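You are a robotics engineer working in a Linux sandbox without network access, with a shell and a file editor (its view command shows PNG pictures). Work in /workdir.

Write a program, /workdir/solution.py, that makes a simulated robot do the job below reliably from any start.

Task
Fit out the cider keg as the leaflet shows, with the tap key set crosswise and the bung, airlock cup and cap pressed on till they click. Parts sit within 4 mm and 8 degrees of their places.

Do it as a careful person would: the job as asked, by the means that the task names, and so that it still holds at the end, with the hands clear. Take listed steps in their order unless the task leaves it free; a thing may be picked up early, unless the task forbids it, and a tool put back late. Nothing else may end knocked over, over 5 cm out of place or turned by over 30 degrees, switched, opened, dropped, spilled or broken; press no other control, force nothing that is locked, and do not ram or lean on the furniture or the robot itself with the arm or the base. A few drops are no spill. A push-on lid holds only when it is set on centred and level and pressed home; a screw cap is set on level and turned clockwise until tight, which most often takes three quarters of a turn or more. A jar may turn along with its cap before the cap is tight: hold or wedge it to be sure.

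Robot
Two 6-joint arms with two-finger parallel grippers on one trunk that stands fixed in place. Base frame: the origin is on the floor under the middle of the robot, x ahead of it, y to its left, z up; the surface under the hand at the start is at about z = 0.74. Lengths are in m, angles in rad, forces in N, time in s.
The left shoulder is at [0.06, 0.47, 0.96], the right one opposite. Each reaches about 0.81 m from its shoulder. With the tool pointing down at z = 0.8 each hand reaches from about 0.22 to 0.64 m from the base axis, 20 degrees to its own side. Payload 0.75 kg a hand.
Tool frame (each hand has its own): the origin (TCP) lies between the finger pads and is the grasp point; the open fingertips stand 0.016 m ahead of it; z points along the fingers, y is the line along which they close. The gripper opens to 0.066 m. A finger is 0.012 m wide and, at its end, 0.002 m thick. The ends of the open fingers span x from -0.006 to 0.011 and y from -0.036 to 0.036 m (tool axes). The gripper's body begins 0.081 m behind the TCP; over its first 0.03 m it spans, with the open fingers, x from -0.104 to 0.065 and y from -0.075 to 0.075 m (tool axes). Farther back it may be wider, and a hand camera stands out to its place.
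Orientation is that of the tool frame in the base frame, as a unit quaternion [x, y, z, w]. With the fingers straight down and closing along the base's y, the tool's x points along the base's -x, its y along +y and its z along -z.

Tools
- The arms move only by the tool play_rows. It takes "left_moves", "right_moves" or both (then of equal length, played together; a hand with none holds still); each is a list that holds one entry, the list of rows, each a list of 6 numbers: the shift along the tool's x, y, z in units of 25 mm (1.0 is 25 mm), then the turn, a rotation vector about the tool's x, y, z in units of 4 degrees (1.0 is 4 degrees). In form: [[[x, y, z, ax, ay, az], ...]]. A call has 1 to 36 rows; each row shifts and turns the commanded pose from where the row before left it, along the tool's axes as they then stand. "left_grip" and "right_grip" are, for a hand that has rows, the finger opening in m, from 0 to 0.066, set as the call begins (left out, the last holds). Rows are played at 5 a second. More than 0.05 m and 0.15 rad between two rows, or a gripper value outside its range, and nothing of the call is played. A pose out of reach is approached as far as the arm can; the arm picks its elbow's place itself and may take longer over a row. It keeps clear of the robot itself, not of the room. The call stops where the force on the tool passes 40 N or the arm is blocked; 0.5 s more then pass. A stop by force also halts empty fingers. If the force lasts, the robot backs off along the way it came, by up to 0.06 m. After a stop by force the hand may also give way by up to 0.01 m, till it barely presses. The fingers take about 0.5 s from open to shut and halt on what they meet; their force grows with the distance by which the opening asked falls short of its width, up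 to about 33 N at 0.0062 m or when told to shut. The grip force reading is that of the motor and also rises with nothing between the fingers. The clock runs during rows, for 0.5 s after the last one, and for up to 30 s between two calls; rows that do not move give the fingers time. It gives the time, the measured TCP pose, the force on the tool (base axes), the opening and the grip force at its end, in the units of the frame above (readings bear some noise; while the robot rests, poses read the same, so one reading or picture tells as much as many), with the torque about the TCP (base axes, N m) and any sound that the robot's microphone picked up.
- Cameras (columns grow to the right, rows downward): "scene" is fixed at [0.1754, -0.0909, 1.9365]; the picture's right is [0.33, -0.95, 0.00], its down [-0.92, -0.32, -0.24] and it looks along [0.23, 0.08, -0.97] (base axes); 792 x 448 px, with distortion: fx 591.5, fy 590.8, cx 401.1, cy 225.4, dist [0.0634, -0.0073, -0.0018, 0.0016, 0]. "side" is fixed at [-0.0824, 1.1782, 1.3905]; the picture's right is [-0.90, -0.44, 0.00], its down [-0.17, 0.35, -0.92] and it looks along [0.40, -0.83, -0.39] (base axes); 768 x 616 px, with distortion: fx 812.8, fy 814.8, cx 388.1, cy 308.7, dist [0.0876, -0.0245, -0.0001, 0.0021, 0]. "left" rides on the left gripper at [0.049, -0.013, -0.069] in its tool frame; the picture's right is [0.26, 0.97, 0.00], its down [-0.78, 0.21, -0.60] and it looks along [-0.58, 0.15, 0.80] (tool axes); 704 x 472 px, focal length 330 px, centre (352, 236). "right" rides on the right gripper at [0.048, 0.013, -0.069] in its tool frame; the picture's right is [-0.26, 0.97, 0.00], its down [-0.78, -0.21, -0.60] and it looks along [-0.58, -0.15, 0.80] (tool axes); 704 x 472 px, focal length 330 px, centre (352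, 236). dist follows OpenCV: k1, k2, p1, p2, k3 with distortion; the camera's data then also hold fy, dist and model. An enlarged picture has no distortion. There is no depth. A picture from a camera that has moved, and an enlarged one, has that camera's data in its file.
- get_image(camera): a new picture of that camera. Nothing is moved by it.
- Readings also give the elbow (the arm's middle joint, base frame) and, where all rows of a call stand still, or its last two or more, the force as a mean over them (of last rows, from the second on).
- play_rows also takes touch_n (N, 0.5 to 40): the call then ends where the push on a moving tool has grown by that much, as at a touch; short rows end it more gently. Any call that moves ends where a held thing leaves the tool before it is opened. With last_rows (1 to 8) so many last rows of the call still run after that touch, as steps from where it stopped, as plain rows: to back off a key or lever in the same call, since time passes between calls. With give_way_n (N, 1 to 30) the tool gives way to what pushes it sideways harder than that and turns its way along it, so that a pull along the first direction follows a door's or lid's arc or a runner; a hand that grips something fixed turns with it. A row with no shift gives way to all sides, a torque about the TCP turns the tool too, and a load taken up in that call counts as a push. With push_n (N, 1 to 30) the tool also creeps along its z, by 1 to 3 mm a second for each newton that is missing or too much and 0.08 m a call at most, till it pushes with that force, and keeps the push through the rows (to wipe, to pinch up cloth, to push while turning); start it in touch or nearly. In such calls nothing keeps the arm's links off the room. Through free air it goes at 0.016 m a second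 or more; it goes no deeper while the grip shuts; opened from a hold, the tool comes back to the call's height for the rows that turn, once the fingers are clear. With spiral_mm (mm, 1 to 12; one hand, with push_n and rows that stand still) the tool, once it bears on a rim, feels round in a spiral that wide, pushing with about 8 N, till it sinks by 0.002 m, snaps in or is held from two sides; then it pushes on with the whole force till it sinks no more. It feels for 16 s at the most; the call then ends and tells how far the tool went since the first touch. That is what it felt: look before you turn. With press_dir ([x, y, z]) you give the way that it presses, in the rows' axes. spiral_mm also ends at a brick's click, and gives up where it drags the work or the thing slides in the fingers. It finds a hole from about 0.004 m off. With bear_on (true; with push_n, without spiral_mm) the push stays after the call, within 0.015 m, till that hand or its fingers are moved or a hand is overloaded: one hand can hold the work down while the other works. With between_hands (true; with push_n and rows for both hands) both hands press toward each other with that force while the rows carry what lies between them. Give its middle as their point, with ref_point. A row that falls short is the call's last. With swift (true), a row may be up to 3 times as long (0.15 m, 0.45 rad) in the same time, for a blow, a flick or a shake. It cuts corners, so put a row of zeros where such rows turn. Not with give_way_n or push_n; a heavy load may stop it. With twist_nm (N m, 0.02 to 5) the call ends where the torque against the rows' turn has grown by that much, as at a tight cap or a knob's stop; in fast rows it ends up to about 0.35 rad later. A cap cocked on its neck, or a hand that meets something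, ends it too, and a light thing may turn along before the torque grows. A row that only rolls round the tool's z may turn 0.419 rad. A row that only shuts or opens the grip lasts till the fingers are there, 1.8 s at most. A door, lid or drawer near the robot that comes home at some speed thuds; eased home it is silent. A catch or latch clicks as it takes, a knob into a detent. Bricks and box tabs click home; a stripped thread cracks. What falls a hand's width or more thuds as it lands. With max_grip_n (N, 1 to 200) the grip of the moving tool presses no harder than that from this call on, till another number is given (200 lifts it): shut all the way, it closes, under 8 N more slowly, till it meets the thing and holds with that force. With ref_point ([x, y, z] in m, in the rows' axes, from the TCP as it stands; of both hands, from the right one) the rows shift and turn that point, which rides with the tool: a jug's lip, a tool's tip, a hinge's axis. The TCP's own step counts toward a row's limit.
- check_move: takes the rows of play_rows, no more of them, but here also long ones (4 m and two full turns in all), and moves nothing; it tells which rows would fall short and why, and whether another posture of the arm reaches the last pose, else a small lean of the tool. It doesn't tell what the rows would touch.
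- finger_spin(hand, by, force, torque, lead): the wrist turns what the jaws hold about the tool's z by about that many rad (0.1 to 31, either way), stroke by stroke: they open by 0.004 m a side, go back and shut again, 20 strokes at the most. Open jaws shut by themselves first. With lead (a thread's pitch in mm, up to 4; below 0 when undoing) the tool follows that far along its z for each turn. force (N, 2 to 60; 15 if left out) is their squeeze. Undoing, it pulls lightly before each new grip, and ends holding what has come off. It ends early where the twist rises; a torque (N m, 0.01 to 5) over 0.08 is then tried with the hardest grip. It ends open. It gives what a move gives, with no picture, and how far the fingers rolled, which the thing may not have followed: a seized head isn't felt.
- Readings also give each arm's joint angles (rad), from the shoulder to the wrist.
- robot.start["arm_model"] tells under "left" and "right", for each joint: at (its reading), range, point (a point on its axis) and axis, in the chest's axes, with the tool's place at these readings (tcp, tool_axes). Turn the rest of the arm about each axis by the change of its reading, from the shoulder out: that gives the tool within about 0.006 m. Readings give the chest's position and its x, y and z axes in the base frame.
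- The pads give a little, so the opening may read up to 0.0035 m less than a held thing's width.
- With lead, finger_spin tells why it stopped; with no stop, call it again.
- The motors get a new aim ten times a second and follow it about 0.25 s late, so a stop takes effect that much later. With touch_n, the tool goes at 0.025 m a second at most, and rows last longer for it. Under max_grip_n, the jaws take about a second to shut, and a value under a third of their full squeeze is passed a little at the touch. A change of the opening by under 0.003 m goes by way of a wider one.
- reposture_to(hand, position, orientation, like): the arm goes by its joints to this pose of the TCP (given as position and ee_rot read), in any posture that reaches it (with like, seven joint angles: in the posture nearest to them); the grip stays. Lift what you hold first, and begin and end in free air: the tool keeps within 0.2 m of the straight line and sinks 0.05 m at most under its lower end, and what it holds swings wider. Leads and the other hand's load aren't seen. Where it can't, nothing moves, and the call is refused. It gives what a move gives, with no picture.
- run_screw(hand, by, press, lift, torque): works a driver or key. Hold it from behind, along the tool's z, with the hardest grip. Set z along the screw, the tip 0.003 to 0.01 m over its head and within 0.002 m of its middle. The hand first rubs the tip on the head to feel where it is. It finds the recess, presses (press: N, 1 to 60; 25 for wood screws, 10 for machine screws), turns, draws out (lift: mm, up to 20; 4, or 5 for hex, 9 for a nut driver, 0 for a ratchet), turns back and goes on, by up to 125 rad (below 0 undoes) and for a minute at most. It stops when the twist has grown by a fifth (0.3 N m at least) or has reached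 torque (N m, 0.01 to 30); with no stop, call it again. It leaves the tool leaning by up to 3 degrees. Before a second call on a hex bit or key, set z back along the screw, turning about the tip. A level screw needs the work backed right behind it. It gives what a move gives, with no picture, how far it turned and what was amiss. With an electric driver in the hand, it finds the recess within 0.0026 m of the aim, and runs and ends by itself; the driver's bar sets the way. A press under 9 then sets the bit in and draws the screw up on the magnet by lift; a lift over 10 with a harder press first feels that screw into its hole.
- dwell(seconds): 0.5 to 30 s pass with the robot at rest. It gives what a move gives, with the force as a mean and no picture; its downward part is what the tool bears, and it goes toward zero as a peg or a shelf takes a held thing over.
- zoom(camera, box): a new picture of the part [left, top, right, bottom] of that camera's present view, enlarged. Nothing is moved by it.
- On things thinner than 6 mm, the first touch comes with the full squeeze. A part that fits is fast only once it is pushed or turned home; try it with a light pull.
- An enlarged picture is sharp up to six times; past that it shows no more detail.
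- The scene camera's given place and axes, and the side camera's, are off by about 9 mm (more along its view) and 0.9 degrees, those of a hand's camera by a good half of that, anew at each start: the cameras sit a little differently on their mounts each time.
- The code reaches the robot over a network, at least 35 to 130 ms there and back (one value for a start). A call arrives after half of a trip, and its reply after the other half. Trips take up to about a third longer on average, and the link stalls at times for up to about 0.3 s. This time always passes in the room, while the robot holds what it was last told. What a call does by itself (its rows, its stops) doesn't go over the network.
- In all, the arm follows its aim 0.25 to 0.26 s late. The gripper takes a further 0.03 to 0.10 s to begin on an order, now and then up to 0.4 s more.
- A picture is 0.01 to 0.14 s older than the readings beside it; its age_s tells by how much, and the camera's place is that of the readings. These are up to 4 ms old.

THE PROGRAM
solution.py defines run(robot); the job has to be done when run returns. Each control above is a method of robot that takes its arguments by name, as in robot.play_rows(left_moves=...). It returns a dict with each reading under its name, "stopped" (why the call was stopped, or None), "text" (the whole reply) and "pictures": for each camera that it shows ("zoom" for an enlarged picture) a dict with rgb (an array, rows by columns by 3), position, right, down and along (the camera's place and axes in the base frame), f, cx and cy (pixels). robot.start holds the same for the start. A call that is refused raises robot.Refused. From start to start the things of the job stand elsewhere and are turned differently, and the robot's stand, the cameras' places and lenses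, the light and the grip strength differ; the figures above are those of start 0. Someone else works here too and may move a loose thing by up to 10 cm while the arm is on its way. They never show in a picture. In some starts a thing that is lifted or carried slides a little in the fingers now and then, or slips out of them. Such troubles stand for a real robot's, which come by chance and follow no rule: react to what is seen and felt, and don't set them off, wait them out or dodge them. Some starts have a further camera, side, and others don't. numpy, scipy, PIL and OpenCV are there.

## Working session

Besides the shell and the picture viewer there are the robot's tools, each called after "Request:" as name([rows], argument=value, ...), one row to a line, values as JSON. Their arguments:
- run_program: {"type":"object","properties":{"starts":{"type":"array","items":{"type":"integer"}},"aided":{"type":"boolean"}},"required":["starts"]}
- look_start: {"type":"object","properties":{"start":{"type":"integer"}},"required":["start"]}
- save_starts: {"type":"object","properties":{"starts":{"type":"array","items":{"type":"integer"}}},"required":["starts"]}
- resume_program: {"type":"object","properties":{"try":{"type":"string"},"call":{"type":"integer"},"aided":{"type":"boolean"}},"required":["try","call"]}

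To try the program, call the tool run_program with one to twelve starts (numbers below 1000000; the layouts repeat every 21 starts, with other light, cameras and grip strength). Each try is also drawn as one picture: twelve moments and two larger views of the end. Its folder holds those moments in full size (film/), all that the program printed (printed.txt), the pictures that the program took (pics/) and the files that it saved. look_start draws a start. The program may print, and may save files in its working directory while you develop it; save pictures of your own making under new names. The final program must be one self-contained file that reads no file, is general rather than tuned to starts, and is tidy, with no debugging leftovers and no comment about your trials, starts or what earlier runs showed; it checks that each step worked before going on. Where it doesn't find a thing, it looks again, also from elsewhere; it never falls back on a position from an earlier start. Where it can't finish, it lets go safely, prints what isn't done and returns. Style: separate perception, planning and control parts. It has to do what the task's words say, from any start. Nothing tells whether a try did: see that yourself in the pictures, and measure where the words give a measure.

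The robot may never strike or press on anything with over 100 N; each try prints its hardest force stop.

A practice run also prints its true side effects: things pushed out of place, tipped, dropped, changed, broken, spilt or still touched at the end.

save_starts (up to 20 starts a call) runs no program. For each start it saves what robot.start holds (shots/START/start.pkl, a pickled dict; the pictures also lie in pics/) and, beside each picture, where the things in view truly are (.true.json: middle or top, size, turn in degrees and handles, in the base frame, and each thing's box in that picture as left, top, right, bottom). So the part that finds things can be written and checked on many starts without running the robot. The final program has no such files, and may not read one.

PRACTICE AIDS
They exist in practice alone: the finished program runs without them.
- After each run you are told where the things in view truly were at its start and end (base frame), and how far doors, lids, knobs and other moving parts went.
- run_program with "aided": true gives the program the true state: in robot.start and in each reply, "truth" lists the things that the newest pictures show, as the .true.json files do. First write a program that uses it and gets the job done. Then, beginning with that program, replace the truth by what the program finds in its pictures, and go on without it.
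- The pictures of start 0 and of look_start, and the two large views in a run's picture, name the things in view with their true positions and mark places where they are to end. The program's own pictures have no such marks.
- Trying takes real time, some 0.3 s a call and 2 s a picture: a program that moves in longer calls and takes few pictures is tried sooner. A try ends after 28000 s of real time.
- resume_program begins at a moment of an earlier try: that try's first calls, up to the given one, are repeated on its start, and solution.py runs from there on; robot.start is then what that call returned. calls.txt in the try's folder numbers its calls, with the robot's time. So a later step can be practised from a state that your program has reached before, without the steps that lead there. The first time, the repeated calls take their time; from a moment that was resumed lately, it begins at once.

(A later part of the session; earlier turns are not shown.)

```bash
cd /workdir && cat src/b_shapes.py && cat dev/trace.py dev/sim.py dev/x3.py dev/fake.py dev/dbg.py dev/ed.py
```

```text
def barrel_radius(x):
    return 75.8 - 13.8 * (x / 100) ** 2


def socket(radius, bore, bottom, top, x):
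    """An upright tube with a chamfered mouth, x along the keg."""
    profile = [(0, bottom), (radius, bottom), (radius, top), (bore + 1.5, top), (bore, top - 1.5),
               (bore, bottom + 2), (0, bottom + 2)]
    return Lathe(profile, [(radius, bottom), (radius, top), (bore, top - 1.5)], pose([x * MM, 0, 0]))


def lengthwise(height):
    return pose(height * MM * UP, rot_about(1, np.pi / 2))


def hole_rim(radius, height, x=0):
    return Lathe([(0, height - 1), (radius, height - 1), (radius, height), (0, height)], [(radius, height)],
                 pose([x * MM, 0, 0]))


# The keg's origin is on the table under the bunghole, with x toward the tap. A part's origin
# is at its lower end as fitted, with z upward.
SHAPES = {
    "keg": Shape(
        Lathe([(0, -94), (57, -94), (57, -100), *((barrel_radius(x), x) for x in range(-100, 101, 20)),
               (57, 100), (57, 94), (0, 94)],
              [(barrel_radius(x) + 0.6, end * x) for x in (27.8, 40, 83.6, 97.8) for end in (1, -1)],
              lengthwise(95.8)),
        Lathe([(0, 160), (21.9, 160), (21.9, 179.1), (13.2, 179.1), (13.2, 165), (0, 165)],
              [(21.9, 179.1), (13.2, 179.1)]),
        socket(8.8, 3.35, 160, 183, -51.8),
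        socket(12, 7.3, 50.2, 77, 141.7),
        Lathe([(0, 29), (5.5, 29), (7, 51), (0, 51)], frame=pose([141.7 * MM, 0, 0])),
        Lathe([(0, 94), (8.2, 94), (8.2, 132), (0, 132)], frame=lengthwise(62.9)),
        box((-74, -56), (-78, 78), (0, 40)), box((56, 74), (-78, 78), (0, 40))),
    "tall block": Shape(box((-65, 65), (-40, 40), (0, 72), drawn=True)),
    "low block": Shape(box((-35, 35), (-35, 35), (0, 28), drawn=True), hole_rim(5.3, 28)),
    "key": Shape(
        Lathe([(0, 0), (5.5, 0), (7, 2), (7, 24), (10.5, 24), (10.5, 28), (4.5, 34), (0, 34)],
              [(5.5, 0), (7, 2), (10.5, 24), (10.5, 28)]),
        box((-22, 22), (-6, 6), (34, 46), drawn=True, rounding=2)),
    "thermometer": Shape(Lathe([(0, 0), (1.2, 0), (3, 6), (3, 60), (20, 64), (20, 76), (0, 76)],
                               [(1.2, 0), (20, 64), (20, 76)])),
    "bung": Shape(Lathe([(5.2, 0), (11.2, 0), (13, 5), (13, 17), (18, 17), (18, 29.2), (17.2, 30), (6.7, 30),
                         (5.2, 28.5)], [(11.2, 0), (18, 17), (18, 29.2), (5.2, 28.5)])),
    "cup": Shape(Lathe([(0, 0), (3.4, 0), (4.9, 3), (4.9, 23), (18, 26), (18, 72), (15.5, 72), (15.5, 29), (4.9, 29),
                        (4.9, 75), (3.1, 79), (0, 79)], [(3.4, 0), (18, 26), (18, 72), (15.5, 72), (3.1, 79)]),
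                 clear=True),
    "bell": Shape(Lathe([(0, 0), (11, 0), (11, 43), (9, 45), (0, 45)], [(11, 0), (9, 0), (11, 43), (9, 45)])),
    "cap": Shape(Lathe([(0, 0), (21, 0), (21, 25), (19, 27), (0, 27)], [(21, 0), (18.3, 0), (21, 25), (19, 27)])),
    "leaflet": Shape(Hull([(x, y, z) for y, z in ((0, 0), (135, 265), (193, 0)) for x in (-210, 210)],
                          [(0, 1), (0, 2), (1, 3), (2, 3)])),
}


PAD = np.array([3.4, 0, 8]) * MM
FINGERTIP = np.array([7, 0, 16.3]) * MM
WIDEST = 66 * MM


@functools.lru_cache(64)
def finger_ends(opening):
    """The tapered ends of both fingers in the tool frame, for an opening in mm."""
    corners = [(8.2, -0.1, 16.3), (-1.4, -0.1, 16.3), (17.1, 4.1, -26.7), (-16.7, 4.1, -26.7),
               (8.2, 2.7, 16.3), (-1.4, 2.7, 16.3), (17.1, 20.8, -26.7), (-16.7, 20.8, -26.7)]
    return Shape(*(Hull([(x, end * (opening / 2 + y), z) for x, y, z in corners], [(0, 1), (1, 3), (4, 6)])
                   for end in (1, -1)))


@functools.lru_cache(64)
def hand_shape(opening):
    """The whole hand in the tool frame, as a thing to see past and to keep clear of."""
    root = [(18, -26), (22, -38), (30, -44), (34, -52), (31, -60), (24, -81), (-24, -81), (-28, -55), (-17, -26)]
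    roots = [Hull([(x, end * (opening / 2 + y), z) for x, z in root for y in (3, 22 if z > -30 else 31)])
             for end in (1, -1)]
    return Shape(*finger_ends(opening).solids, *roots, box((-35, 35), (-75, 75), (-105, -81)),
                 box((-35, 35), (-35, 35), (-220, -105)), box((-112, -35), (-24, 24), (-140, -92)),
                 box((30, 65), (-25, 25), (-100, -72)))


def beads(start, end):
    """Balls (x, y, z, radius) that fill the tapered rod between two balls given in mm."""
    start, end = np.array(start, float), np.array(end, float)
    length, share, out = np.linalg.norm(end[:3] - start[:3]), 0.0, []
    while share < 1:
        out.append(start + share * (end - start))
        share += max(out[-1][3], 2.5) / max(length, 1e-6)
    return np.array(out + [end]) * MM


@functools.lru_cache(64)
def hand_balls(opening):
    """The hand as balls in the tool frame, for sweeping it through the room."""
    finger = np.vstack([beads((0, 1.4, 15, 1.4), (-8.5, 12.5, -27, 8.5)),
                        beads((6.8, 1.4, 15, 1.4), (9, 12.5, -27, 8.5)),
                        beads((-10, 14, -38, 11), (-14, 17, -62, 16)),
                        beads((12, 14, -38, 11), (19, 17, -55, 16))]) + [0, opening * MM / 2, 0, 0]
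    return np.vstack([finger, finger * [1, -1, 1, 1],
                      beads((18, -60, -95, 19), (18, 60, -95, 19)), beads((-18, -60, -95, 19), (-18, 60, -95, 19)),
                      beads((0, 0, -120, 38), (0, 0, -200, 40)), beads((-45, 0, -110, 18), (-88, 0, -116, 31)),
                      beads((52, -10, -75, 18), (52, 10, -75, 18))])


# ======================================================================================
# Geometry: the arms
# ======================================================================================

UPPER_ARM, FOREARM, HAND = 0.30594, 0.3, 0.1997
ELBOW_BEND = np.arctan2(0.06, 0.3)
MOVING_JOINTS = [0, 1, 3, 4, 5, 6]
LINK = Shape(box((-42, 42), (-42, 42), (-30, 330), rounding=25))
FINGERS_DOWN = np.diag([-1.0, 1.0, -1.0])


def leaning(heading, lean):
    """The tool's axes with the fingers leaning from straight down toward a heading."""
    return rot_about(2, heading) @ rot_about(1, -np.asarray(lean)) @ FINGERS_DOWN


class Kinematics:
    """One arm's geometry. Joint angles come in sets of six, one set or many."""

    def __init__(self, side, start):
        model = start["arm_model"][side]
        self.shoulder = np.array(start["chest position"]) + model["point"][1]
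        self.limits = np.array(model["range"])[MOVING_JOINTS]
        self.mirror = -SIDES[side]

    def chain(self, joints):
        """The elbow, the wrist, the tool's pose and the six joint axes."""
        q = np.moveaxis(np.asarray(joints, float), -1, 0)
        waist = rot_about(2, self.mirror * q[0])
        elbow = self.shoulder + (waist @ rot_about(1, q[1] + ELBOW_BEND))[..., 2] * UPPER_ARM
        forearm = waist @ rot_about(1, q[1] + q[2]) @ rot_about(2, self.mirror * q[3])
        wrist = elbow + forearm[..., 2] * FOREARM
        tool = forearm @ rot_about(1, q[4]) @ rot_about(2, self.mirror * q[5])
        axes = [self.mirror * waist[..., 2], waist[..., 1], waist[..., 1],
                self.mirror * forearm[..., 2], forearm[..., 1], self.mirror * tool[..., 2]]
        return elbow, wrist, pose(wrist + tool[..., 2] * HAND, tool), axes

    def tool(self, joints):
        return self.chain(joints)[2]

    def body(self, joints, opening):
        """The hand, the forearm and the upper arm as (shape, pose)."""
        elbow, wrist, tool, _ = self.chain(joints)
        return [(hand_shape(round(opening / MM)), tool), (LINK, pose(elbow, rot_between(UP, wrist - elbow))),
                (LINK, pose(self.shoulder, rot_between(UP, elbow - self.shoulder)))]

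    def jacobian(self, joints):
        elbow, wrist, tool, axes = self.chain(joints)
        pivots = np.array([self.shoulder, self.shoulder, elbow, wrist, wrist, wrist])
        return np.c_[np.cross(axes, tool[:3, 3] - pivots), axes].T

    def joints(self, tool):
        """The joint angles for a tool pose; not a number where it is out of reach."""
        wrist = tool[..., :3, 3] - tool[..., :3, 2] * HAND - self.shoulder
        heading, span = np.arctan2(wrist[..., 1], wrist[..., 0]), np.linalg.norm(wrist, axis=-1)
        with np.errstate(invalid="ignore"):
            lift = np.arccos(wrist[..., 2] / span) - np.arccos(
                (UPPER_ARM ** 2 + span ** 2 - FOREARM ** 2) / (2 * UPPER_ARM * span))
            bend = np.arccos((span ** 2 - UPPER_ARM ** 2 - FOREARM ** 2) / (2 * UPPER_ARM * FOREARM))
        rest = np.swapaxes(rot_about(2, heading) @ rot_about(1, lift + bend), -1, -2) @ tool[..., :3, :3]
        return np.stack([self.mirror * heading, lift - ELBOW_BEND, bend + ELBOW_BEND,
                         self.mirror * np.arctan2(rest[..., 1, 2], rest[..., 0, 2]),
                         np.arccos(np.clip(rest[..., 2, 2], -1, 1)),
                         self.mirror * np.arctan2(rest[..., 2, 1], -rest[..., 2, 0])], -1)

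    def ease(self, joints):
        """How far the posture is from a limit, a straight elbow or a straight wrist (rad)."""
        low = np.maximum(self.limits[:, 0], [-9, -9, ELBOW_BEND + 0.25, -9, 0.2, -9])
        return np.nan_to_num(np.minimum(joints - low, self.limits[:, 1] - joints).min(-1), nan=-1.0)


# ---------------------------------------------------------------- dev trace (not in the final file)
import pickle as _pk, time as _tm, traceback as _tb, copy as _cp
np.set_printoptions(precision=1, suppress=True, linewidth=220)
_out = open('log.txt', 'w'); _print = print
def print(*a, loud=False, **k):
    _print(*a, file=_out, flush=True)
    if loud: _print(*a)
_T = dict(calls=[], meas=[], moves=[], npic=0, truth={})
class _Rob:
    def __init__(s, r): s.r = r; s.start = r.start; s.Refused = r.Refused
    def __getattr__(s, k):
        def f(**a):
            out = getattr(s.r, k)(**a)
            rec = {x: y for x, y in out.items() if x != 'pictures'}
            rec['pictures'] = {c: {x: y for x, y in p.items() if x != 'rgb'} for c, p in out.get('pictures', {}).items()}
            _T['calls'].append((k, a, rec)); _T['npic'] += len(rec['pictures'])
            for t in out.get('truth') or []: _T['truth'][t['name']] = t
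            if k == 'play_rows':
                known = ('time', 'left', 'right', 'chest')
                odd = [l for l in out['text'].split('\n') if l.strip() and not l.startswith(known)]
                odd = [l for l in odd if not l.startswith(('Played', 'stops so far'))]
                if odd: print('   #%d TEXT' % len(_T['calls']), ' | '.join(odd)[:300])
            return out
        return f
def _n(): return '#%d' % len(_T['calls'])
def _s(v): return '[' + ' '.join('%.1f' % x for x in v) + ']'
def _st(step): return _s(step[:3] / MM) + _s(step[3:] / DEG)
def _wrap(cls, name, before=None, after=None):
    old = getattr(cls, name)
    def new(self, *a, **k):
        c = before(self, *a, **k) if before else None
        out = old(self, *a, **k)
        if after: after(self, c, out, *a, **k)
        return out
    setattr(cls, name, new)
def _view(self, c, out, *a, **k): out.call = len(_T['calls'])
_wrap(Sight, 'view', after=_view)
def _match(self, c, out, view, name, shape, covers, noise):
    fit, prior = out; B = self.belief; e = B[name]
    _T['meas'].append(dict(call=view.call, name=name, cam=self.aligned(view).frame, camera=view.camera, expected=e, frame=fit.frame, score=fit.score, prior=prior,
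                           value=dict(B.value), parent=dict(B.parent), joints=dict(B.joints), opening=dict(B.opening)))
    if view.camera != 'scene' or name != 'key' or fit.score > 0.45:
        print('   #%d see %s/%s %.2f n%d d%s sd%s' % (view.call, view.camera[0], name, fit.score, fit.count, _st(step_between(e, fit.frame)), _s(np.sqrt(np.diag(prior))[:3] / MM)))
_wrap(Sight, 'match', after=_match)
def _search(self, c, out, view, name, *a):
    print('  ', _n(), 'search', view.camera, name, out and _s(apply(self.belief[name], SHAPES[name].middle) / MM) + ' tilt %.0f' % (angle_between(self.belief[name][:3, 2], UP) / DEG))
_wrap(Sight, 'search', after=_search)
def _f0(self, side, *a, **k): return self.belief.joints[side], self.aim[side]
def _f1(self, c, out, side, path, pace, free=True, **k):
    B = self.belief; goal = B.arms[side].tool(path[-1])
    _T['moves'].append(dict(call=len(_T['calls']), side=side, q0=c[0], aim0=c[1], path=path - B.value[side], q=B.joints[side], free=free, pace=pace))
    print('   %s move %s %.0fmm short%s F%s' % (_n(), side[0], np.linalg.norm(goal[:3, 3] - B.arms[side].tool(path[0])[:3, 3]) / MM, _st(step_between(B[side], goal)), _s(self.reply[side + '_contact_force'])))
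_wrap(Control, 'follow', _f0, _f1)
def _p0(self, side, *a, **k): return self.belief[side]
def _p1(self, c, out, side, *a, **k):
    print('   %s push %s %s moved%s F%s lead%s' % (_n(), side[0], 'push' if a else 'relax', _st(step_between(c, self.belief[side])), _s(self.reply[side + '_contact_force']), _s((self.aim[side] - self.belief.joints[side]) * 1e3)))
_wrap(Control, 'push', _p0, _p1); _wrap(Control, 'relax', _p0, _p1)
def _pl(self, c, out, side, aims, **k):
    import sys
    who = sys._getframe(2).f_code.co_name
    if who in ('tap', 'push'):
        B = self.belief; n = [n for n in PARTS if n in B and B.parent[n] in ('keg', 'bung', 'cup', side)][-1]
        where = apply(inverse(B[n]), apply(B[side], FINGERTIP)) - SHAPES[n].high[2] * UP
        print('     %s %s%s F%s lead%s' % (_n(), who, _s(where / MM), _s(self.reply[side + '_contact_force']), _s((self.aim[side] - B.joints[side]) * 1e3)))
_wrap(Control, 'play', after=_pl)
_wrap(Control, 'grip', after=lambda self, c, out, side, o, *a: print('   %s grip %s %.0f -> %.1f F%.0f' % (_n(), side[0], o / MM, out / MM, self.reply[side + '_grasp_force'])))
def _gd(c):
    if c.grip is None: return 'o%.0f c%.1f' % (c.opening * 1e3, c.cost)
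    G = c.grip.frame; p = G[:3, 3] + G[:3, :3] @ PAD
    return '%s x%.0f z%.0f w%.0f p%.0f o%.0f c%.1f' % (c.side[0].upper(), p[0] * 1e3, p[2] * 1e3, c.grip.width * 1e3, np.arctan2(-G[2, 0] - G[2, 1], -G[2, 2]) / DEG, c.opening * 1e3, c.cost)
for _k in [k for k in vars(Job) if not k.startswith('_') and k not in ('travel', 'approach', 'park', 'look', 'work', 'offset', 'attempt', 'note', 'seated', 'any_loose', 'secure', 'ready_grip', 'note_click', 'let_go', 'close_on')]:
    _wrap(Job, _k, lambda self, *a, _k=_k, **k: print(_n(), 't=%.0f' % self.control.reply['time'], _k.upper(), *[_gd(x) if isinstance(x, Choice) else x for x in a if isinstance(x, (str, Choice))]))
def _look(self, c, out, side, name):
    B = self.belief; seat = B[SEATS[name].base] @ SEATS[name].frame; rel = inverse(seat) @ B[name]
    print('      %s in seat: %s tilt %s' % (name, _s(rel[:3, 3] / MM), _s(rel[:2, 2] / DEG)))
_wrap(Job, 'look', after=_look)
Job.note = lambda self, e: print(_n(), 'SETBACK', e, loud=True)
_run = run
def run(robot):
    t0 = _tm.time(); c0 = _tm.process_time()
    try: _run(_Rob(robot))
    except Exception: print(_n(), _tb.format_exc()[-160:], loud=True); print(_tb.format_exc())
    finally:
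        _pk.dump(_T, open('trace.pkl', 'wb')); print('real %.0f s cpu %.0f s calls %d pics %d' % (_tm.time() - t0, _tm.process_time() - c0, len(_T['calls']), _T['npic']), loud=True)
def _save(self, *a, **k):
    keep = lambda o, *skip: {x: y for x, y in vars(o).items() if x not in skip}
    _T.setdefault('states', {})[len(_T['calls']) + _T.get('base', 0)] = _pk.dumps(dict(
        belief=keep(self.belief, 'arms'), control=keep(self.control, 'robot', 'belief', 'reply'), start=_T.get('start'),
        held=self.held and (self.planner.load(self.held.side), GRIPS[self.planner.load(self.held.side)].index(self.held.grip), keep(self.held, 'grip')),
        job=keep(self, 'belief', 'control', 'sight', 'planner', 'held')))
for _k in ('pick', 'insert', 'press', 'tap', 'recover'): _wrap(Job, _k, _save)
def restore(robot, folder, call):
    """A Job as it was at that call of an earlier try."""
    T = _pk.load(open('/workdir/runs/%s/trace.pkl' % folder, 'rb')); now = robot.start
    first = _pk.load(open('/workdir/shots/%d/start.pkl' % int(folder.split('start')[1]), 'rb'))
    robot.start = first; J = Job(robot); robot.start = now; _T['base'] = call
    if call in T.get('states', {}):
        s = _pk.loads(T['states'][call]); vars(J.belief).update(s['belief']); vars(J.control).update(s['control']); vars(J).update(s['job'])
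        if s['held']: J.held = Choice(0, grip=GRIPS[s['held'][0]][s['held'][1]]); vars(J.held).update(s['held'][2])
        J.control.reply = [r for k, a, r in T['calls'][:call - T.get('base', 0)] if 'time' in r][-1]
    else:
        m = [m for m in T['meas'] if m['call'] <= call][-1]
        for k, v in m['value'].items(): J.belief.put(k, v, np.eye(6) * 1e-6 if k in SIDES else spread(0.3 * MM, 0.1 * DEG), m['parent'][k])
        J.control.read(now); J.control.aim = dict(J.belief.joints)
    return J
exec(open('/workdir/dev/dbg.py').read()); exec(open('/workdir/dev/fake.py').read())
import traceback
class Ideal(Control):
    def __init__(s,job): s.job=job; s.belief=job.belief; s.snaps=s.pops=0; s.worst=1; s.n=0
    def follow(s,side,path,pace,free=True,**k):
        s.belief.joints[side]=path[-1]-s.belief.value[side]; s.n+=1
    def push(s,*a,**k): s.snaps+=SEATS[s.job._n].clicks
    def tap(s,*a): s.snaps+=1
    def relax(s,*a): pass
    def force(s,*a): return 0
    def grip(s,side,o,*a):
        s.belief.opening[side]=o if o>0 else (s.job._w if s.job._w else 0)-1.5*MM; return s.belief.opening[side]
class Blind(Sight):
    def __init__(s,B): s.belief=B
    def view(s,*a): return None
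    def measure(s,*a): return True
    def check(s,*a): return True
    def measure_fingers(s,*a): return True
    def confirm(s,*a): return []
    def track(s,*a): return True
def simulate(n,tweak=None):
    R,B,S=solved_world(n); J=Job.__new__(Job); J.belief=B; J.planner=Planner(B); J.sight=Blind(B); J.control=Ideal(J); J.held=None; J.fitted=set(); J.clicked=set(); J.__dict__.update(getattr(Job,'_sim',{}))
    if tweak: tweak(B)
    row=[]; g=J.grasp
    def grasp(name,c): J._w=c.grip.width; J._n=name; row.append(name[:3]+' '+gdesc(c)); return g(name,c)
    co=J.close_on
    def close_on(name,c,look): J._w=c.grip.width; co(name,c,look); J._w=0.0015
    J.close_on=close_on; J.grasp=grasp; J.note=lambda e: row.append('!'+str(e)); t=time.time()
    try:
        for side in SIDES: J.calibrate(side)
        for name in PARTS:
            try: J.fit(name)
            except Setback as e:
                row.append('!!'+str(e)); J.held=None; B.put(name,SEATS[name].frame,SEATED,SEATS[name].base)
                for side in SIDES: B.joints[side]=B.arms[side].joints(pose((0.25,0.62*SIDES[side],1.08),leaning(0.6*SIDES[side],0)))
        J.press('bung'); J.press('cup')
        for side in SIDES: J.park(side)
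    except Exception as e: row.append(traceback.format_exc()[-400:])
    print(n,'%.0fs'%(time.time()-t),' | '.join(row),flush=True); return J
if __name__=='__main__':
    for n in eval(sys.argv[1]): simulate(n)
def _run(robot):
    J = restore(robot, '017_start3', 169); B, C = J.belief, J.control; h = 'right'; arm = B.arms[h]
    C.grip(h, 0.058); B.put('cup', pose((0, 0, 0.0095)), LATCHED, 'bung')
    R = B[h][:3, :3]; C.line(h, shifted(B[h], 0.05 * UP)); C.grip(h, 0)
    TIP = np.array([8.2, 0, 16.3]) * MM
    def at(up): return pose(apply(B['cup'], (0, 0, 0.079 + up)) - R @ TIP, R)
    J.sight.confirm(h, ['keg', 'cup'])
    C.line(h, at(0.012)); C.settle(h, at(0.004), 0.8 * MM); C.relax(h)
    q0 = B.joints[h].copy(); slack = levers(arm, q0) @ SLACK
    for n in range(14):
        rel = lambda: apply(inverse(B['cup']), apply(B[h], TIP)) - [0, 0, 0.079]
        F = min(max(n - 2, 0), 5); P = apply(B[h], TIP)
        give = arm.jacobian(q0 + B.value[h]).T @ np.r_[-F * UP, np.cross(P - B[h][:3, 3], -F * UP)] / STIFFNESS
        aim = q0 + give; aim[1] = q0[1] + slack[1] + 0.003 * (n + 1)
        C.play(h, [aim]); print(n, _s(rel() / MM), _s(C.reply[h + '_contact_force']), _s((B.joints[h] - q0) * 1e3), C.reply.get('heard'), loud=True)
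        if C.reply.get('heard'): break
    aim = q0.copy(); aim[1] -= 0.045; C.play(h, [aim]); print(C.reply.get('heard'), robot.dwell(seconds=2).get('heard'), loud=True)
class FakeScene:
    def __init__(s,n):
        s.D=scene_data(n); s.start=pickle.load(open(f'/workdir/shots/{n}/start.pkl','rb')); o=s.D['out']
        s.src=sorted([o['one'],*o['tiles'],*[v for k,v in o.items() if k not in('one','tiles','full')]],key=lambda p:p['f']); s.n=0
    def zoom(s,camera,box):
        s.n+=1; one=s.src[0]; H,W=one['rgb'].shape[:2]; m=W/(box[2]-box[0])
        p=dict(one,f=one['f']*m,cx=(one['cx']-box[0])*m,cy=(one['cy']-box[1])*m); out=np.zeros((H,W,3),np.float32); v=View.of(p)
        pts=v.eye+v.rays(np.indices((W,H)).T)
        for q in s.src:
            w=View.of(q); u=w.project(pts); ok=w.contains(u,-1); out[ok]=w.sample(u)[ok]
        p['rgb']=out.astype(np.uint8); return dict(pictures=dict(zoom=p))
def fake_world(n):
    R=FakeScene(n); arms={h:Kinematics(h,R.start) for h in SIDES}; B=Belief(arms)
    for h in SIDES: B.joints[h]=np.array(R.start[h+'_joint angles'])[MOVING_JOINTS]; B.opening[h]=0.066
    S=Sight(R,B)
    for h in SIDES: B.joints[h]=np.array(R.D['r'][h+'_joint angles'])[MOVING_JOINTS]
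    return R,B,S
def solved_world(n):
    import os
    R,B,S=fake_world(n); f=f'/tmp/world{n}.pkl'
    if not os.path.exists(f):
        v=S.view('scene')
        for k in ('keg','leaflet','tall block','low block','bung','cap','bell','thermometer','cup'): S.search(v,k)
        T=true_pose('keg',R.D['truth']['oak keg']); off=np.r_[(T[:3,3]-B['keg'][:3,3])[:2],0]
        pickle.dump({k:shifted(B[k],off) for k in SHAPES if k in B},open(f,'wb'))
    for k,T in pickle.load(open(f,'rb')).items():
        t=R.D['truth'].get(NAMES[k])
        if t and k!='leaflet' and t['tilt'] in (0,180): T=true_pose(k,t)
        B.put(k,T,spread(MM,DEG))
    B.put('key',inverse(B['tall block'])@true_pose('key',R.D['truth']['tap key']),spread(MM,DEG),'tall block')
    return R,B,S
def gdesc(c):
    if c.grip is None: return 'NONE'
    G=c.grip.frame; p=G[:3,3]+G[:3,:3]@PAD; pitch=np.arctan2(-G[2,0],-G[2,2])/DEG
    return '%s x%.0f z%.0f w%.0f p%.0f o%.0f c%.1f'%(c.side[0].upper(),p[0]*1e3,p[2]*1e3,c.grip.width*1e3,pitch,c.opening*1e3,c.cost)
import sys,pickle,glob,time,json
sys.path.insert(0,'/workdir/dev')
from sheet import sheet
for f in sorted(glob.glob('/workdir/src/*.py')): exec(compile(open(f).read(),f,'exec'),globals())
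np.set_printoptions(precision=2,suppress=True,linewidth=200)
def draw(view,items,scale=1,gamma=0.8):
    im=(255*(np.clip(view.rgb,0,255)/255.)**gamma).astype(np.uint8)
    if scale!=1: im=cv2.resize(im,None,fx=scale,fy=scale,interpolation=cv2.INTER_CUBIC)
    for shape,frame,covers,col in items:
        px=view.pixel_size(apply(frame,shape.middle))
        P,_=visible_edges(view,shape,frame,covers,max(4*px/scale,0.0004))
        for u in (view.project(apply(frame,P))+.5)*scale-.5: cv2.circle(im,tuple(int(round(x*16)) for x in u),12,col,-1,cv2.LINE_AA,4)
    return im
def tool_of(r,h): return pose(r[h+'_position'],Rotation.from_quat(r[h+'_ee_rot']).as_matrix())
def keg_true(t):
    a=t['yaw']*DEG; c=np.array(t['centre'])-0.02725*np.array([np.cos(a),np.sin(a),0]); c[2]=0.74
    return pose(c,rot_about(2,a))
NAMES={'keg':'oak keg','key':'tap key','thermometer':'dial thermometer','bell':'airlock bell','bung':'bored bung','cup':'airlock cup','cap':'airlock cap','low block':'low fitting block','tall block':'tall fitting block','leaflet':'leaflet'}
def true_pose(n,t):
    if n=='keg': return keg_true(t)
    R=rot_about(2,t['yaw']*DEG)@rot_about(0,t.get('tilt',0)*DEG)
    return pose(np.array(t['centre'])-R@SHAPES[n].middle,R)
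def scene_data(s): return pickle.load(open(glob.glob(f'/workdir/runs/0[01][09]_start{s}/data.pkl')[0],'rb'))
def crop(view,T,shape,half=0.05,size=200,items=None):
    a,_=view.aimed(apply(T,shape.middle),half,2*half/size); return draw(a,items if items is not None else [(shape,T,[],(0,255,0))],1)
class Run:
    def __init__(s,name):
        s.dir=glob.glob(f'/workdir/runs/*{name}')[-1]; s.T=pickle.load(open(s.dir+'/trace.pkl','rb')); s.n=int(s.dir.split('start')[-1])
    def view(s,call):
        k,a,rec=s.T['calls'][call-1]; c,p=next(iter(rec['pictures'].items()))
        f=glob.glob(f'{s.dir}/pics/{call:03d}_*.png')+glob.glob(f'{s.dir}/pics/{call+1:03d}_*.png')[:0]
        f=s.files()[sum(len(r[2]['pictures']) for r in s.T['calls'][:call-1])]
        v=View.of(dict(p,rgb=cv2.imread(f)[...,::-1])); v.camera=a['camera']; return v
    def files(s): return [f for f in sorted(glob.glob(s.dir+'/pics/*.png'),key=lambda f:int(f.split('/')[-1].split('_')[0])) if not f.split('/')[-1].startswith('000')]
    def meas(s,call,name=None): return [m for m in s.T['meas'] if m['call']==call and name in (None,m['name'])]
    def belief(s,m):
        st=pickle.load(open('/workdir/shots/0/start.pkl','rb')); B=Belief({h:Kinematics(h,st) for h in SIDES})
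        for k,v in m['value'].items(): B.put(k,v,spread(MM,DEG),m['parent'][k])
        B.joints,B.opening=dict(m['joints']),dict(m['opening']); return B
    def pic(s,call,name=None,half=None,size=400,plain=False):
        v=s.view(call); ms=[m for m in s.meas(call) if m['name'] in SHAPES]
        if not ms: return v.rgb.astype(np.uint8)
        v=v.at(ms[-1]['cam']); fix=lambda m:ms[-1]['cam']@inverse(m['cam'])@m['frame']
        items=[] if plain else [(SHAPES[m['name']],fix(m),[],(0,255,0) if m['score']>least_score(m['name']) else (255,0,255)) for m in ms]
        if name is None: return draw(v,items)
        m=[m for m in ms if m['name']==name][-1]
        return crop(v,fix(m),SHAPES[name],half or SHAPES[name].radius*1.2,size,items)
def save(ims,cols=3,f='/tmp/o.png'):
    H=max(i.shape[0] for i in ims); W=max(i.shape[1] for i in ims); rows=-(-len(ims)//cols); out=np.zeros((rows*H,cols*W,3),np.uint8)
    for k,i in enumerate(ims): out[k//cols*H:k//cols*H+i.shape[0],k%cols*W:k%cols*W+i.shape[1]]=i
    cv2.imwrite(f,out[...,::-1])
START0=pickle.load(open('/workdir/shots/0/start.pkl','rb'))
def joint_log(R,side):
    """per play_rows call: integrated command (up to the unknown start), joints, torques"""
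    A=Kinematics(side,START0); C=None; out=[]
    for i,(k,a,r) in enumerate(R.T['calls']):
        if k not in('play_rows','dwell'): continue
        rows=a.get(side+'_moves',[[]])[0]
        if C is None: C=np.eye(4)
        Cs=[]
        for w in rows: w=np.array(w); C=C@pose(w[:3]*0.025,rot(w[3:]*4*DEG)); Cs.append(C)
        q=np.array(r[side+'_joint angles'])[MOVING_JOINTS]
        out.append(dict(call=i+1,C=C,Cs=Cs,q=q,t=r['time'],tau=A.jacobian(q).T@np.r_[r[side+'_contact_force'],r[side+'_moment']],n=len(rows),stopped=r['stopped']))
    return A,out
def sub(f,*pairs):
    p='/workdir/'+(f if '/' in f else 'src/'+f); s=open(p).read()
    for a,b in pairs:
        assert s.count(a)==1,(f,s.count(a),a); s=s.replace(a,b)
    open(p,'w').write(s)
def between(f,a,b,new):
    p='/workdir/'+(f if '/' in f else 'src/'+f); s=open(p).read(); i=s.index(a); j=s.index(b,i) if b else len(s)
    open(p,'w').write(s[:i]+new+s[j:])
```

```bash
cd /workdir && cat src/a_math.py src/c_vision.py
```

```text
"""Fits out a cider keg with two arms: tap key, thermometer, bung, airlock cup, bell and cap.

The file has five parts: geometry, perception, planning, control and the job itself.
Lengths are in metres, except in the shape tables, which are in millimetres.
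"""
import contextlib
import copy
import functools
import itertools

import cv2
import numpy as np
from scipy.spatial import ConvexHull
from scipy.spatial.transform import Rotation

MM = 1e-3
DEG = np.pi / 180
UP = np.array([0.0, 0.0, 1.0])
TABLE_Z = 0.74
SIDES = {"left": 1.0, "right": -1.0}


# ======================================================================================
# Geometry: poses, solids and the shapes of the things
# ======================================================================================

def unit(v):
    return v / np.maximum(np.linalg.norm(v, axis=-1, keepdims=True), 1e-12)


def rot(vector):
    return cv2.Rodrigues(np.array(vector, float))[0]


def rotvec(matrix):
    return Rotation.from_matrix(matrix).as_rotvec()


def rot_about(axis, angle):
    """Rotation matrices about the x (0), y (1) or z (2) axis, for one angle or many."""
    angle = np.asarray(angle, float)
    i, j = (axis + 1) % 3, (axis + 2) % 3
    out = np.zeros(angle.shape + (3, 3))
    out[..., axis, axis] = 1
    out[..., i, i] = out[..., j, j] = np.cos(angle)
    out[..., j, i], out[..., i, j] = np.sin(angle), -np.sin(angle)
    return out


def rot_between(a, b):
    """The shortest rotation that takes direction a to direction b."""
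    axis = np.cross(unit(a), unit(b))
    return rot(unit(axis) * np.arctan2(np.linalg.norm(axis), unit(a) @ unit(b)))


def pose(position=(0, 0, 0), rotation=np.eye(3)):
    position, rotation = np.asarray(position, float), np.asarray(rotation, float)
    out = np.zeros(np.broadcast_shapes(position.shape[:-1], rotation.shape[:-2]) + (4, 4))
    out[..., :3, :3], out[..., :3, 3], out[..., 3, 3] = rotation, position, 1
    return out


def inverse(frame):
    back = np.swapaxes(frame[..., :3, :3], -1, -2)
    return pose(-(back @ frame[..., :3, 3:])[..., 0], back)


def apply(frame, points):
    """Points (n, 3) carried by one frame, or by many (..., 4, 4)."""
    points = np.asarray(points, float)
    if frame.ndim == 2:
        return points @ frame[:3, :3].T + frame[:3, 3]
    return points @ np.swapaxes(frame[..., :3, :3], -1, -2) + frame[..., None, :3, 3]


def shifted(frame, by):
    return pose(frame[..., :3, 3] + by, frame[..., :3, :3])


def nudged(frame, step):
    """The frame shifted by step[:3] and turned about its own origin by step[3:]."""
    return pose(frame[:3, 3] + step[:3], rot(step[3:]) @ frame[:3, :3])


def step_between(start, end):
    return np.r_[end[:3, 3] - start[:3, 3], rotvec(end[:3, :3] @ start[:3, :3].T)]


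def lever(arm):
    """Turns a step taken at one point into the same rigid step at that point + arm."""
    out = np.eye(6)
    out[:3, 3:] = np.cross(np.eye(3), arm).T
    return out


def spread(shift, turn):
    """Covariance of a step with these standard deviations (numbers or triples)."""
    return np.diag(np.r_[np.broadcast_to(shift, 3), np.broadcast_to(turn, 3)] ** 2)


def angle_between(a, b):
    return np.arccos(np.clip(np.sum(unit(a) * unit(b), -1), -1, 1))


def along_line(a, b, step):
    """Points between a and b, about step apart, and the line's direction at each."""
    count = max(1, int(np.linalg.norm(b - a) / step))
    share = (np.arange(count)[:, None] + 0.5) / count
    return a + share * (b - a), np.tile(unit(b - a), (count, 1))


class Lathe:
    """A solid of revolution about the z axis of its frame.

    profile: its section as (radius, height) corners, from the bottom round the outside.
    rims: the circles that show as edges in a picture.
    """
    CELL, PAD = 0.25 * MM, 24 * MM

    def __init__(self, profile, rims=(), frame=np.eye(4)):
        self.profile = np.array(profile, float) * MM
        self.rims = np.array(rims, float).reshape(-1, 2) * MM
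        self.frame, self.into = frame, inverse(frame)
        self.low = np.array([0, self.profile[:, 1].min() - self.PAD])
        self.high = self.profile.max(0) + self.PAD
        radius, height = self.profile[:, 0].max(), self.profile[:, 1]
        self.corners = apply(frame, list(itertools.product(
            (-radius, radius), (-radius, radius), (height.min(), height.max()))))

    def table(self):
        """The signed distance from the profile on a grid of radii and heights."""
        grid = np.stack(np.meshgrid(*(np.arange(a, b + 2 * self.CELL, self.CELL)
                                      for a, b in zip(self.low, self.high)), indexing="ij"), -1)
        nearest, inside = np.full(grid.shape[:2], np.inf), np.zeros(grid.shape[:2], bool)
        for a, b in zip(self.profile, np.roll(self.profile, -1, 0)):
            if a[0] == b[0] == 0:
                continue
            share = np.clip((grid - a) @ (b - a) / ((b - a) @ (b - a)), 0, 1)
            nearest = np.minimum(nearest, np.linalg.norm(grid - a - share[..., None] * (b - a), axis=-1))
            if a[1] != b[1]:
                crossing = a[0] + (grid[..., 1] - a[1]) * (b[0] - a[0]) / (b[1] - a[1])
                inside ^= ((a[1] > grid[..., 1]) != (b[1] > grid[..., 1])) & (grid[..., 0] < crossing)
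        return np.where(inside, -nearest, nearest)

    def distance(self, points):
        local = apply(self.into, points)
        radius, height = np.hypot(local[..., 0], local[..., 1]), local[..., 2]
        r, z = np.minimum(radius, self.high[0]), np.clip(height, self.low[1], self.high[1])
        i, j = (r / self.CELL + 0.5).astype(int), ((z - self.low[1]) / self.CELL + 0.5).astype(int)
        return self.table[i, j] + 0.8 * np.hypot(radius - r, height - z)

    def edges(self, eye, step):
        """Points and tangents of the rims and of the outline as seen from the eye."""
        eye = apply(self.into, eye)
        found = []
        for radius, height in self.rims:
            turn = np.linspace(0, 2 * np.pi, max(8, int(2 * np.pi * radius / step)), endpoint=False)
            cos, sin = np.cos(turn), np.sin(turn)
            found.append((np.c_[radius * cos, radius * sin, height + 0 * cos], np.c_[-sin, cos, 0 * cos]))
        for (r0, z0), (r1, z1) in zip(self.profile, self.profile[1:]):
            if z1 - z0 < 2.5 * MM:
                continue
            cos = (r0 + (r1 - r0) * (eye[2] - z0) / (z1 - z0)) / max(np.hypot(*eye[:2]), 1e-9)
            for sign in (1, -1) if abs(cos) < 0.95 else ():
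                turn = np.arctan2(eye[1], eye[0]) + sign * np.arccos(cos)
                out = np.array([np.cos(turn), np.sin(turn), 0])
                found.append(along_line(r0 * out + z0 * UP, r1 * out + z1 * UP, step))
        return [(apply(self.frame, p), t @ self.frame[:3, :3].T) for p, t in found]


class Hull:
    """A convex solid round its corners, with its edges rounded off if rounding is given.

    lines: the pairs of corners that show as edges in a picture.
    """

    def __init__(self, corners, lines=(), rounding=0):
        self.points, self.lines, self.rounding = np.array(corners, float) * MM, lines, rounding * MM
        self.planes = np.unique(ConvexHull(self.points).equations.round(7), axis=0)
        self.corners = self.points + self.rounding * np.sign(self.points - self.points.mean(0))

    def distance(self, points):
        heights = points @ self.planes[:, :3].T + self.planes[:, 3]
        if not self.rounding:
            return heights.max(-1)
        return np.linalg.norm(np.maximum(heights, 0), axis=-1) + np.minimum(heights.max(-1), 0) - self.rounding

    def edges(self, eye, step):
        found = []
        for a, b in (self.points[list(line)] for line in self.lines):
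            points, tangents = along_line(a, b, step)
            if not self.rounding:
                found.append((points, tangents))
                continue
            for side in unit(np.cross(b - a, eye - a)) * [[self.rounding], [-self.rounding]]:
                shown = self.distance(points + side) > -0.02 * MM
                found.append((points[shown] + side, tangents[shown]))
        return found


def box(xs, ys, zs, drawn=False, rounding=0):
    corners = list(itertools.product(*((a + rounding, b - rounding) for a, b in (xs, ys, zs))))
    lines = [(i, i | bit) for i in range(8) for bit in (1, 2, 4) if not i & bit]
    return Hull(corners, lines if drawn else (), rounding)


class Shape:
    """A rigid thing made of solids. A clear one hides nothing."""

    def __init__(self, *solids, clear=False):
        self.solids, self.clear = solids, clear
        corners = np.vstack([solid.corners for solid in solids])
        self.low, self.high = corners.min(0), corners.max(0)
        self.middle, self.radius = (self.low + self.high) / 2, np.linalg.norm(self.high - self.low) / 2

    def distance(self, points, within=np.inf):
        """Signed distance of the points from the surface, cut off at within."""
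        out = np.full(points.shape[:-1], float(within))
        for solid in self.solids:
            low, high = solid.corners.min(0) - within, solid.corners.max(0) + within
            near = ((points > low) & (points < high)).all(-1)
            if near.any():
                out[near] = np.minimum(out[near], solid.distance(points[near]))
        return out

    def edges(self, eye, step):
        found = [pair for solid in self.solids for pair in solid.edges(eye, step)]
        return np.vstack([p for p, _ in found]), np.vstack([t for _, t in found])


# ======================================================================================
# Perception: pictures, edge matching and pose fitting
# ======================================================================================

class View:
    """A picture without lens distortion and the pose of the camera that took it."""

    def __init__(self, rgb, frame, focal, centre):
        self.rgb, self.frame, self.focal = np.asarray(rgb, np.float32), frame, focal
        self.centre, self.size = np.array(centre, float), np.array(rgb.shape[1::-1])

    @classmethod
    def of(cls, picture):
        axes = np.array([picture["right"], picture["down"], picture["along"]]).T
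        frame = pose(picture["position"], Rotation.from_matrix(axes).as_matrix())
        return cls(picture["rgb"], frame, picture["f"], (picture["cx"] - 0.5, picture["cy"] - 0.5))

    @property
    def eye(self):
        return self.frame[:3, 3]

    def at(self, frame):
        return View(self.rgb, frame, self.focal, self.centre)

    def project(self, points):
        local = (points - self.eye) @ self.frame[:3, :3]
        return local[..., :2] / np.maximum(local[..., 2:], 1e-6) * self.focal + self.centre

    def rays(self, pixels):
        flat = (np.asarray(pixels, float) - self.centre) / self.focal
        return np.concatenate([flat, np.ones_like(flat[..., :1])], -1) @ self.frame[:3, :3].T

    def on_level(self, pixels, height):
        rays = self.rays(pixels)
        return self.eye + rays * (height - self.eye[2]) / np.minimum(rays[..., 2:], -1e-6)

    def contains(self, pixels, border=0):
        return ((pixels >= border) & (pixels <= self.size - 1 - border)).all(-1)

    def pixel_size(self, point):
        return max((point - self.eye) @ self.frame[:3, 2], 0.02) / self.focal

    def sample(self, pixels):
        return sample(self.rgb, pixels)

    def aimed(self, point, half_width, cell):
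        """The picture as a camera turned to the point would have taken it, a pixel to a cell."""
        half = int(half_width / cell)
        turn = rot_between(self.frame[:3, 2], point - self.eye) @ self.frame[:3, :3]
        out = View(np.zeros((2 * half + 1, 2 * half + 1, 3)), pose(self.eye, turn),
                   np.linalg.norm(point - self.eye) / cell, (half, half))
        pixels = self.project(self.eye + out.rays(np.indices(out.size).T))
        shrink = cell / self.pixel_size(point)
        source = cv2.GaussianBlur(self.rgb, (0, 0), 0.4 * shrink) if shrink > 1.3 else self.rgb
        out.rgb = sample(source, pixels)
        return out, self.contains(pixels, 2)


def sample(image, pixels):
    pixels = np.clip(pixels, -9, 3e4).astype(np.float32)
    return cv2.remap(image, pixels[..., 0], pixels[..., 1], cv2.INTER_LINEAR, borderMode=cv2.BORDER_REPLICATE)


RAY_STEPS = np.r_[0.8, 1.6, 2.6, np.arange(4, 30, 2.0), np.geomspace(30, 300, 24)] * MM


def hidden(points, eye, covers):
    """Which of the points lie behind one of the covers, each a (shape, pose, margin)."""
    out = np.zeros(len(points), bool)
    for shape, frame, margin in covers:
        starts, end = apply(inverse(frame), points), apply(inverse(frame), eye)
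        ways, lengths = unit(end - starts), np.linalg.norm(end - starts, axis=1)
        for solid in () if shape.clear else shape.solids:
            with np.errstate(divide="ignore", invalid="ignore"):
                sides = (np.array([solid.corners.min(0) - margin, solid.corners.max(0) + margin])[:, None] - starts) / ways
            enter = np.maximum(sides.min(0).max(1), RAY_STEPS[0])
            leave = np.minimum(sides.max(0).min(1), lengths - 3 * MM)
            rays = (enter < leave) & ~out
            if rays.any():
                trail = starts[rays] + np.linspace(enter[rays], leave[rays], 24)[..., None] * ways[rays]
                out[rays] = (solid.distance(trail) < margin).any(0)
    return out


def visible_edges(view, shape, frame, covers, step):
    """The shape's edges that the view shows: points and tangents in the shape's own frame.

    The points are a step apart at the shape's middle, and closer where it is nearer the camera.
    """
    eye = apply(inverse(frame), view.eye)
    points, tangents = shape.edges(eye, step / 3)
    ways = unit(eye - points)
    shares = np.linalg.norm(eye - shape.middle) / np.linalg.norm(eye - points, axis=1) / 3
    keep = np.diff(np.floor(np.cumsum(shares)), prepend=0) > 0
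    keep &= view.contains(view.project(apply(frame, points)), 3)
    keep &= np.linalg.norm(np.cross(ways, tangents), axis=1) > 0.25
    keep[keep] = ~hidden(apply(frame, points[keep]), view.eye, covers)
    if not shape.clear:
        trail = points[keep] + RAY_STEPS[:, None, None] * ways[keep]
        keep[keep] = (shape.distance(trail, MM) > -0.25 * MM).all(0)
    return points[keep], tangents[keep]


def edge_normals(view, frame, points, tangents):
    pixels = view.project(apply(frame, points))
    along = unit(view.project(apply(frame, points + 1e-4 * tangents)) - pixels)
    return pixels, along[:, ::-1] * [1, -1]


def find_edges(view, pixels, normals, reach, keep=4):
    """The clearest colour steps across each edge point: their offsets and strengths (0 to 1)."""
    offsets = np.arange(-np.ceil(reach) - 3, np.ceil(reach) + 3.1, 0.5)
    across = pixels[:, None] + offsets[:, None] * normals[:, None]
    along = normals[:, None, ::-1] * [1, -1]
    colour = sum(view.sample(across + slide * along) for slide in (-1.5, -0.5, 0.5, 1.5)) / 4
    colour = cv2.GaussianBlur(colour, (9, 1), 1.4)
    slope = np.linalg.norm(np.gradient(colour, 0.5, axis=1), axis=-1)
    slope[~view.contains(across, 1)] = 0
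    before, here, after = slope[:, :-2], slope[:, 1:-1], slope[:, 2:]
    contrast = here / (colour.mean(-1)[:, 1:-1] + 40) * ((here > before) & (here >= after) & (before * after > 0))
    exact = offsets[1:-1] + 0.25 * (after - before) / np.maximum(2 * here - before - after, 1e-6)
    strength = contrast ** 2 / (contrast ** 2 + 0.035 ** 2)
    best = np.argsort(-contrast * np.exp(-0.5 * (offsets[1:-1] / reach) ** 2), axis=1)[:, :keep]
    strength = np.take_along_axis(strength, best, 1)
    return np.where(strength > 0, np.take_along_axis(exact, best, 1), 0), strength


class EdgeMatch:
    """A shape's edge points in one view, with the colour steps that lie near them."""

    def __init__(self, view, shape, frame, covers, reach, count):
        self.view = view
        self.pixel = view.pixel_size(apply(frame, shape.middle))
        step = max(min(shape.radius, 0.5 * view.size[1] * self.pixel) * 12 / count, 2.5 * self.pixel)
        self.points, tangents = visible_edges(view, shape, frame, covers, step)
        if len(self.points):
            self.pixels, self.normals = edge_normals(view, frame, self.points, tangents)
            self.offsets, self.strength = find_edges(view, self.pixels, self.normals,
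                                                     np.clip(reach / self.pixel, 3, 40))

    def residuals(self, frame, blur):
        """How far each point is from its edge (pixels), how sure that is, and the Jacobian."""
        view, placed = self.view, apply(frame, self.points)
        moved = np.sum((view.project(placed) - self.pixels) * self.normals, 1)
        gaps = self.offsets - moved[:, None]
        weights = self.strength * np.exp(-0.5 * (gaps / blur) ** 2)
        total = weights.sum(1)
        local = (placed - view.eye) @ view.frame[:3, :3]
        slope = np.c_[self.normals, -np.sum(self.normals * local[:, :2], 1) / local[:, 2]]
        slope = (slope * view.focal / local[:, 2:]) @ view.frame[:3, :3].T
        jacobian = np.c_[slope, np.cross(placed - frame[:3, 3], slope)]
        return (weights * gaps).sum(1) / (total + 1e-9), total / (total + 0.15), jacobian

    def support(self, frame, tolerance):
        moved = np.sum((self.view.project(apply(frame, self.points)) - self.pixels) * self.normals, 1)
        return (self.strength * np.exp(-0.5 * ((self.offsets - moved[:, None]) / tolerance) ** 2)).max(1)


class Fit:
    """A fitted pose, its covariance, and the share of the expected edges that were found."""

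    def __init__(self, frame, covariance, score, count):
        self.frame, self.covariance, self.score, self.count = frame, covariance, score, count


def fit_pose(views, shape, start, prior, covariance, covers=(), reach=3 * MM, rounds=3, count=160):
    """Moves the shape from start till its edges lie on those of the views."""
    frame, stiffness = start, np.linalg.inv(covariance)
    for turn in range(rounds):
        width = reach * 0.45 ** turn
        matches = [EdgeMatch(view, shape, frame, covers, 1.5 * width, count) for view in views]
        matches = [match for match in matches if len(match.points) > 3]
        if not matches:
            return Fit(start, covariance, 0.0, 0)
        for share in (0.6, 0.5, 0.4, 0.3, 0.25, 0.2, 0.2):
            normal, pull = stiffness.copy(), stiffness @ step_between(frame, prior)
            for match in matches:
                blur = max(share * width / match.pixel, 0.7)
                gaps, weights, jacobian = match.residuals(frame, blur)
                weighted = jacobian.T * weights / (blur ** 2 + 0.5) / max(1.0, len(gaps) / 40)
                normal += weighted @ jacobian
                pull += weighted @ gaps
            frame = nudged(frame, np.linalg.solve(normal, pull))
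    support = np.concatenate([match.support(frame, max(1.0, 0.3 * MM / match.pixel)) for match in matches])
    return Fit(frame, np.linalg.inv(normal), support.mean(), len(support))


def edge_maps(rgb, directions=8):
    """For each direction, how clearly the picture has an edge with that normal (0 to 1)."""
    smooth = cv2.GaussianBlur(rgb, (0, 0), 0.8)
    scale = 1 / (8 * (smooth.mean(-1) + 40))
    dx, dy = cv2.Sobel(smooth, cv2.CV_32F, 1, 0), cv2.Sobel(smooth, cv2.CV_32F, 0, 1)
    xx, xy, yy = ((a * b).sum(-1) * scale ** 2 for a, b in ((dx, dx), (dx, dy), (dy, dy)))
    energy = xx + yy + 1e-9
    maps = []
    for turn in np.arange(directions) * np.pi / directions:
        cos, sin = float(np.cos(turn)), float(np.sin(turn))
        aligned = (xx * cos * cos + 2 * xy * cos * sin + yy * sin * sin) / energy
        maps.append(energy / (energy + 0.04 ** 2) * (aligned ** 4 - 0.27))
    return maps


def slide_template(maps, pixels, kinds, reach):
    """The mean of maps[kind] under the pixels, for every shift of up to reach pixels."""
    total, size = np.zeros((2 * reach + 1,) * 2, np.float32), 2 * reach + 1
    count = 0
    for (x, y), kind in zip(np.round(pixels).astype(int) - reach, kinds):
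        if min(x, y) >= 0 and max(x, y) + size <= len(maps[kind]):
            total += maps[kind][y:y + size, x:x + size]
            count += 1
    return total / max(count, 1)


def scan(view, shape, frames, reach, cell, covers=(), keep=3):
    """Slides the shape, in each of the poses, across the view by up to reach.

    Returns the best places as (score, pose); each pose is swung about the camera.
    """
    middle = apply(frames[0], shape.middle)
    distance = np.linalg.norm(middle - view.eye)
    aimed, valid = view.aimed(middle, reach + min(1.25 * shape.radius, 0.9 * distance) + 2 * cell, cell)
    maps, steps = [m * valid for m in edge_maps(aimed.rgb)], int(reach / cell)
    found = []
    for frame in frames:
        points, tangents = visible_edges(view, shape, frame, covers, max(2 * cell, shape.radius / 16))
        if len(points) < 8:
            continue
        pixels, normals = edge_normals(aimed, frame, points, tangents)
        kinds = np.round(np.arctan2(normals[:, 1], normals[:, 0]) * len(maps) / np.pi).astype(int) % len(maps)
        score = slide_template(maps, pixels, kinds, steps)
        peaks = np.argwhere(score >= cv2.dilate(score, np.ones((7, 7))))
        for y, x in peaks[np.argsort(-score[tuple(peaks.T)])[:keep]]:
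            swing = rot_between(middle - view.eye, aimed.rays(aimed.centre + (x - steps, y - steps)))
            found.append((score[y, x], pose(view.eye, swing) @ shifted(frame, -view.eye)))
    return sorted(found, key=lambda item: -item[0])[:keep]
```

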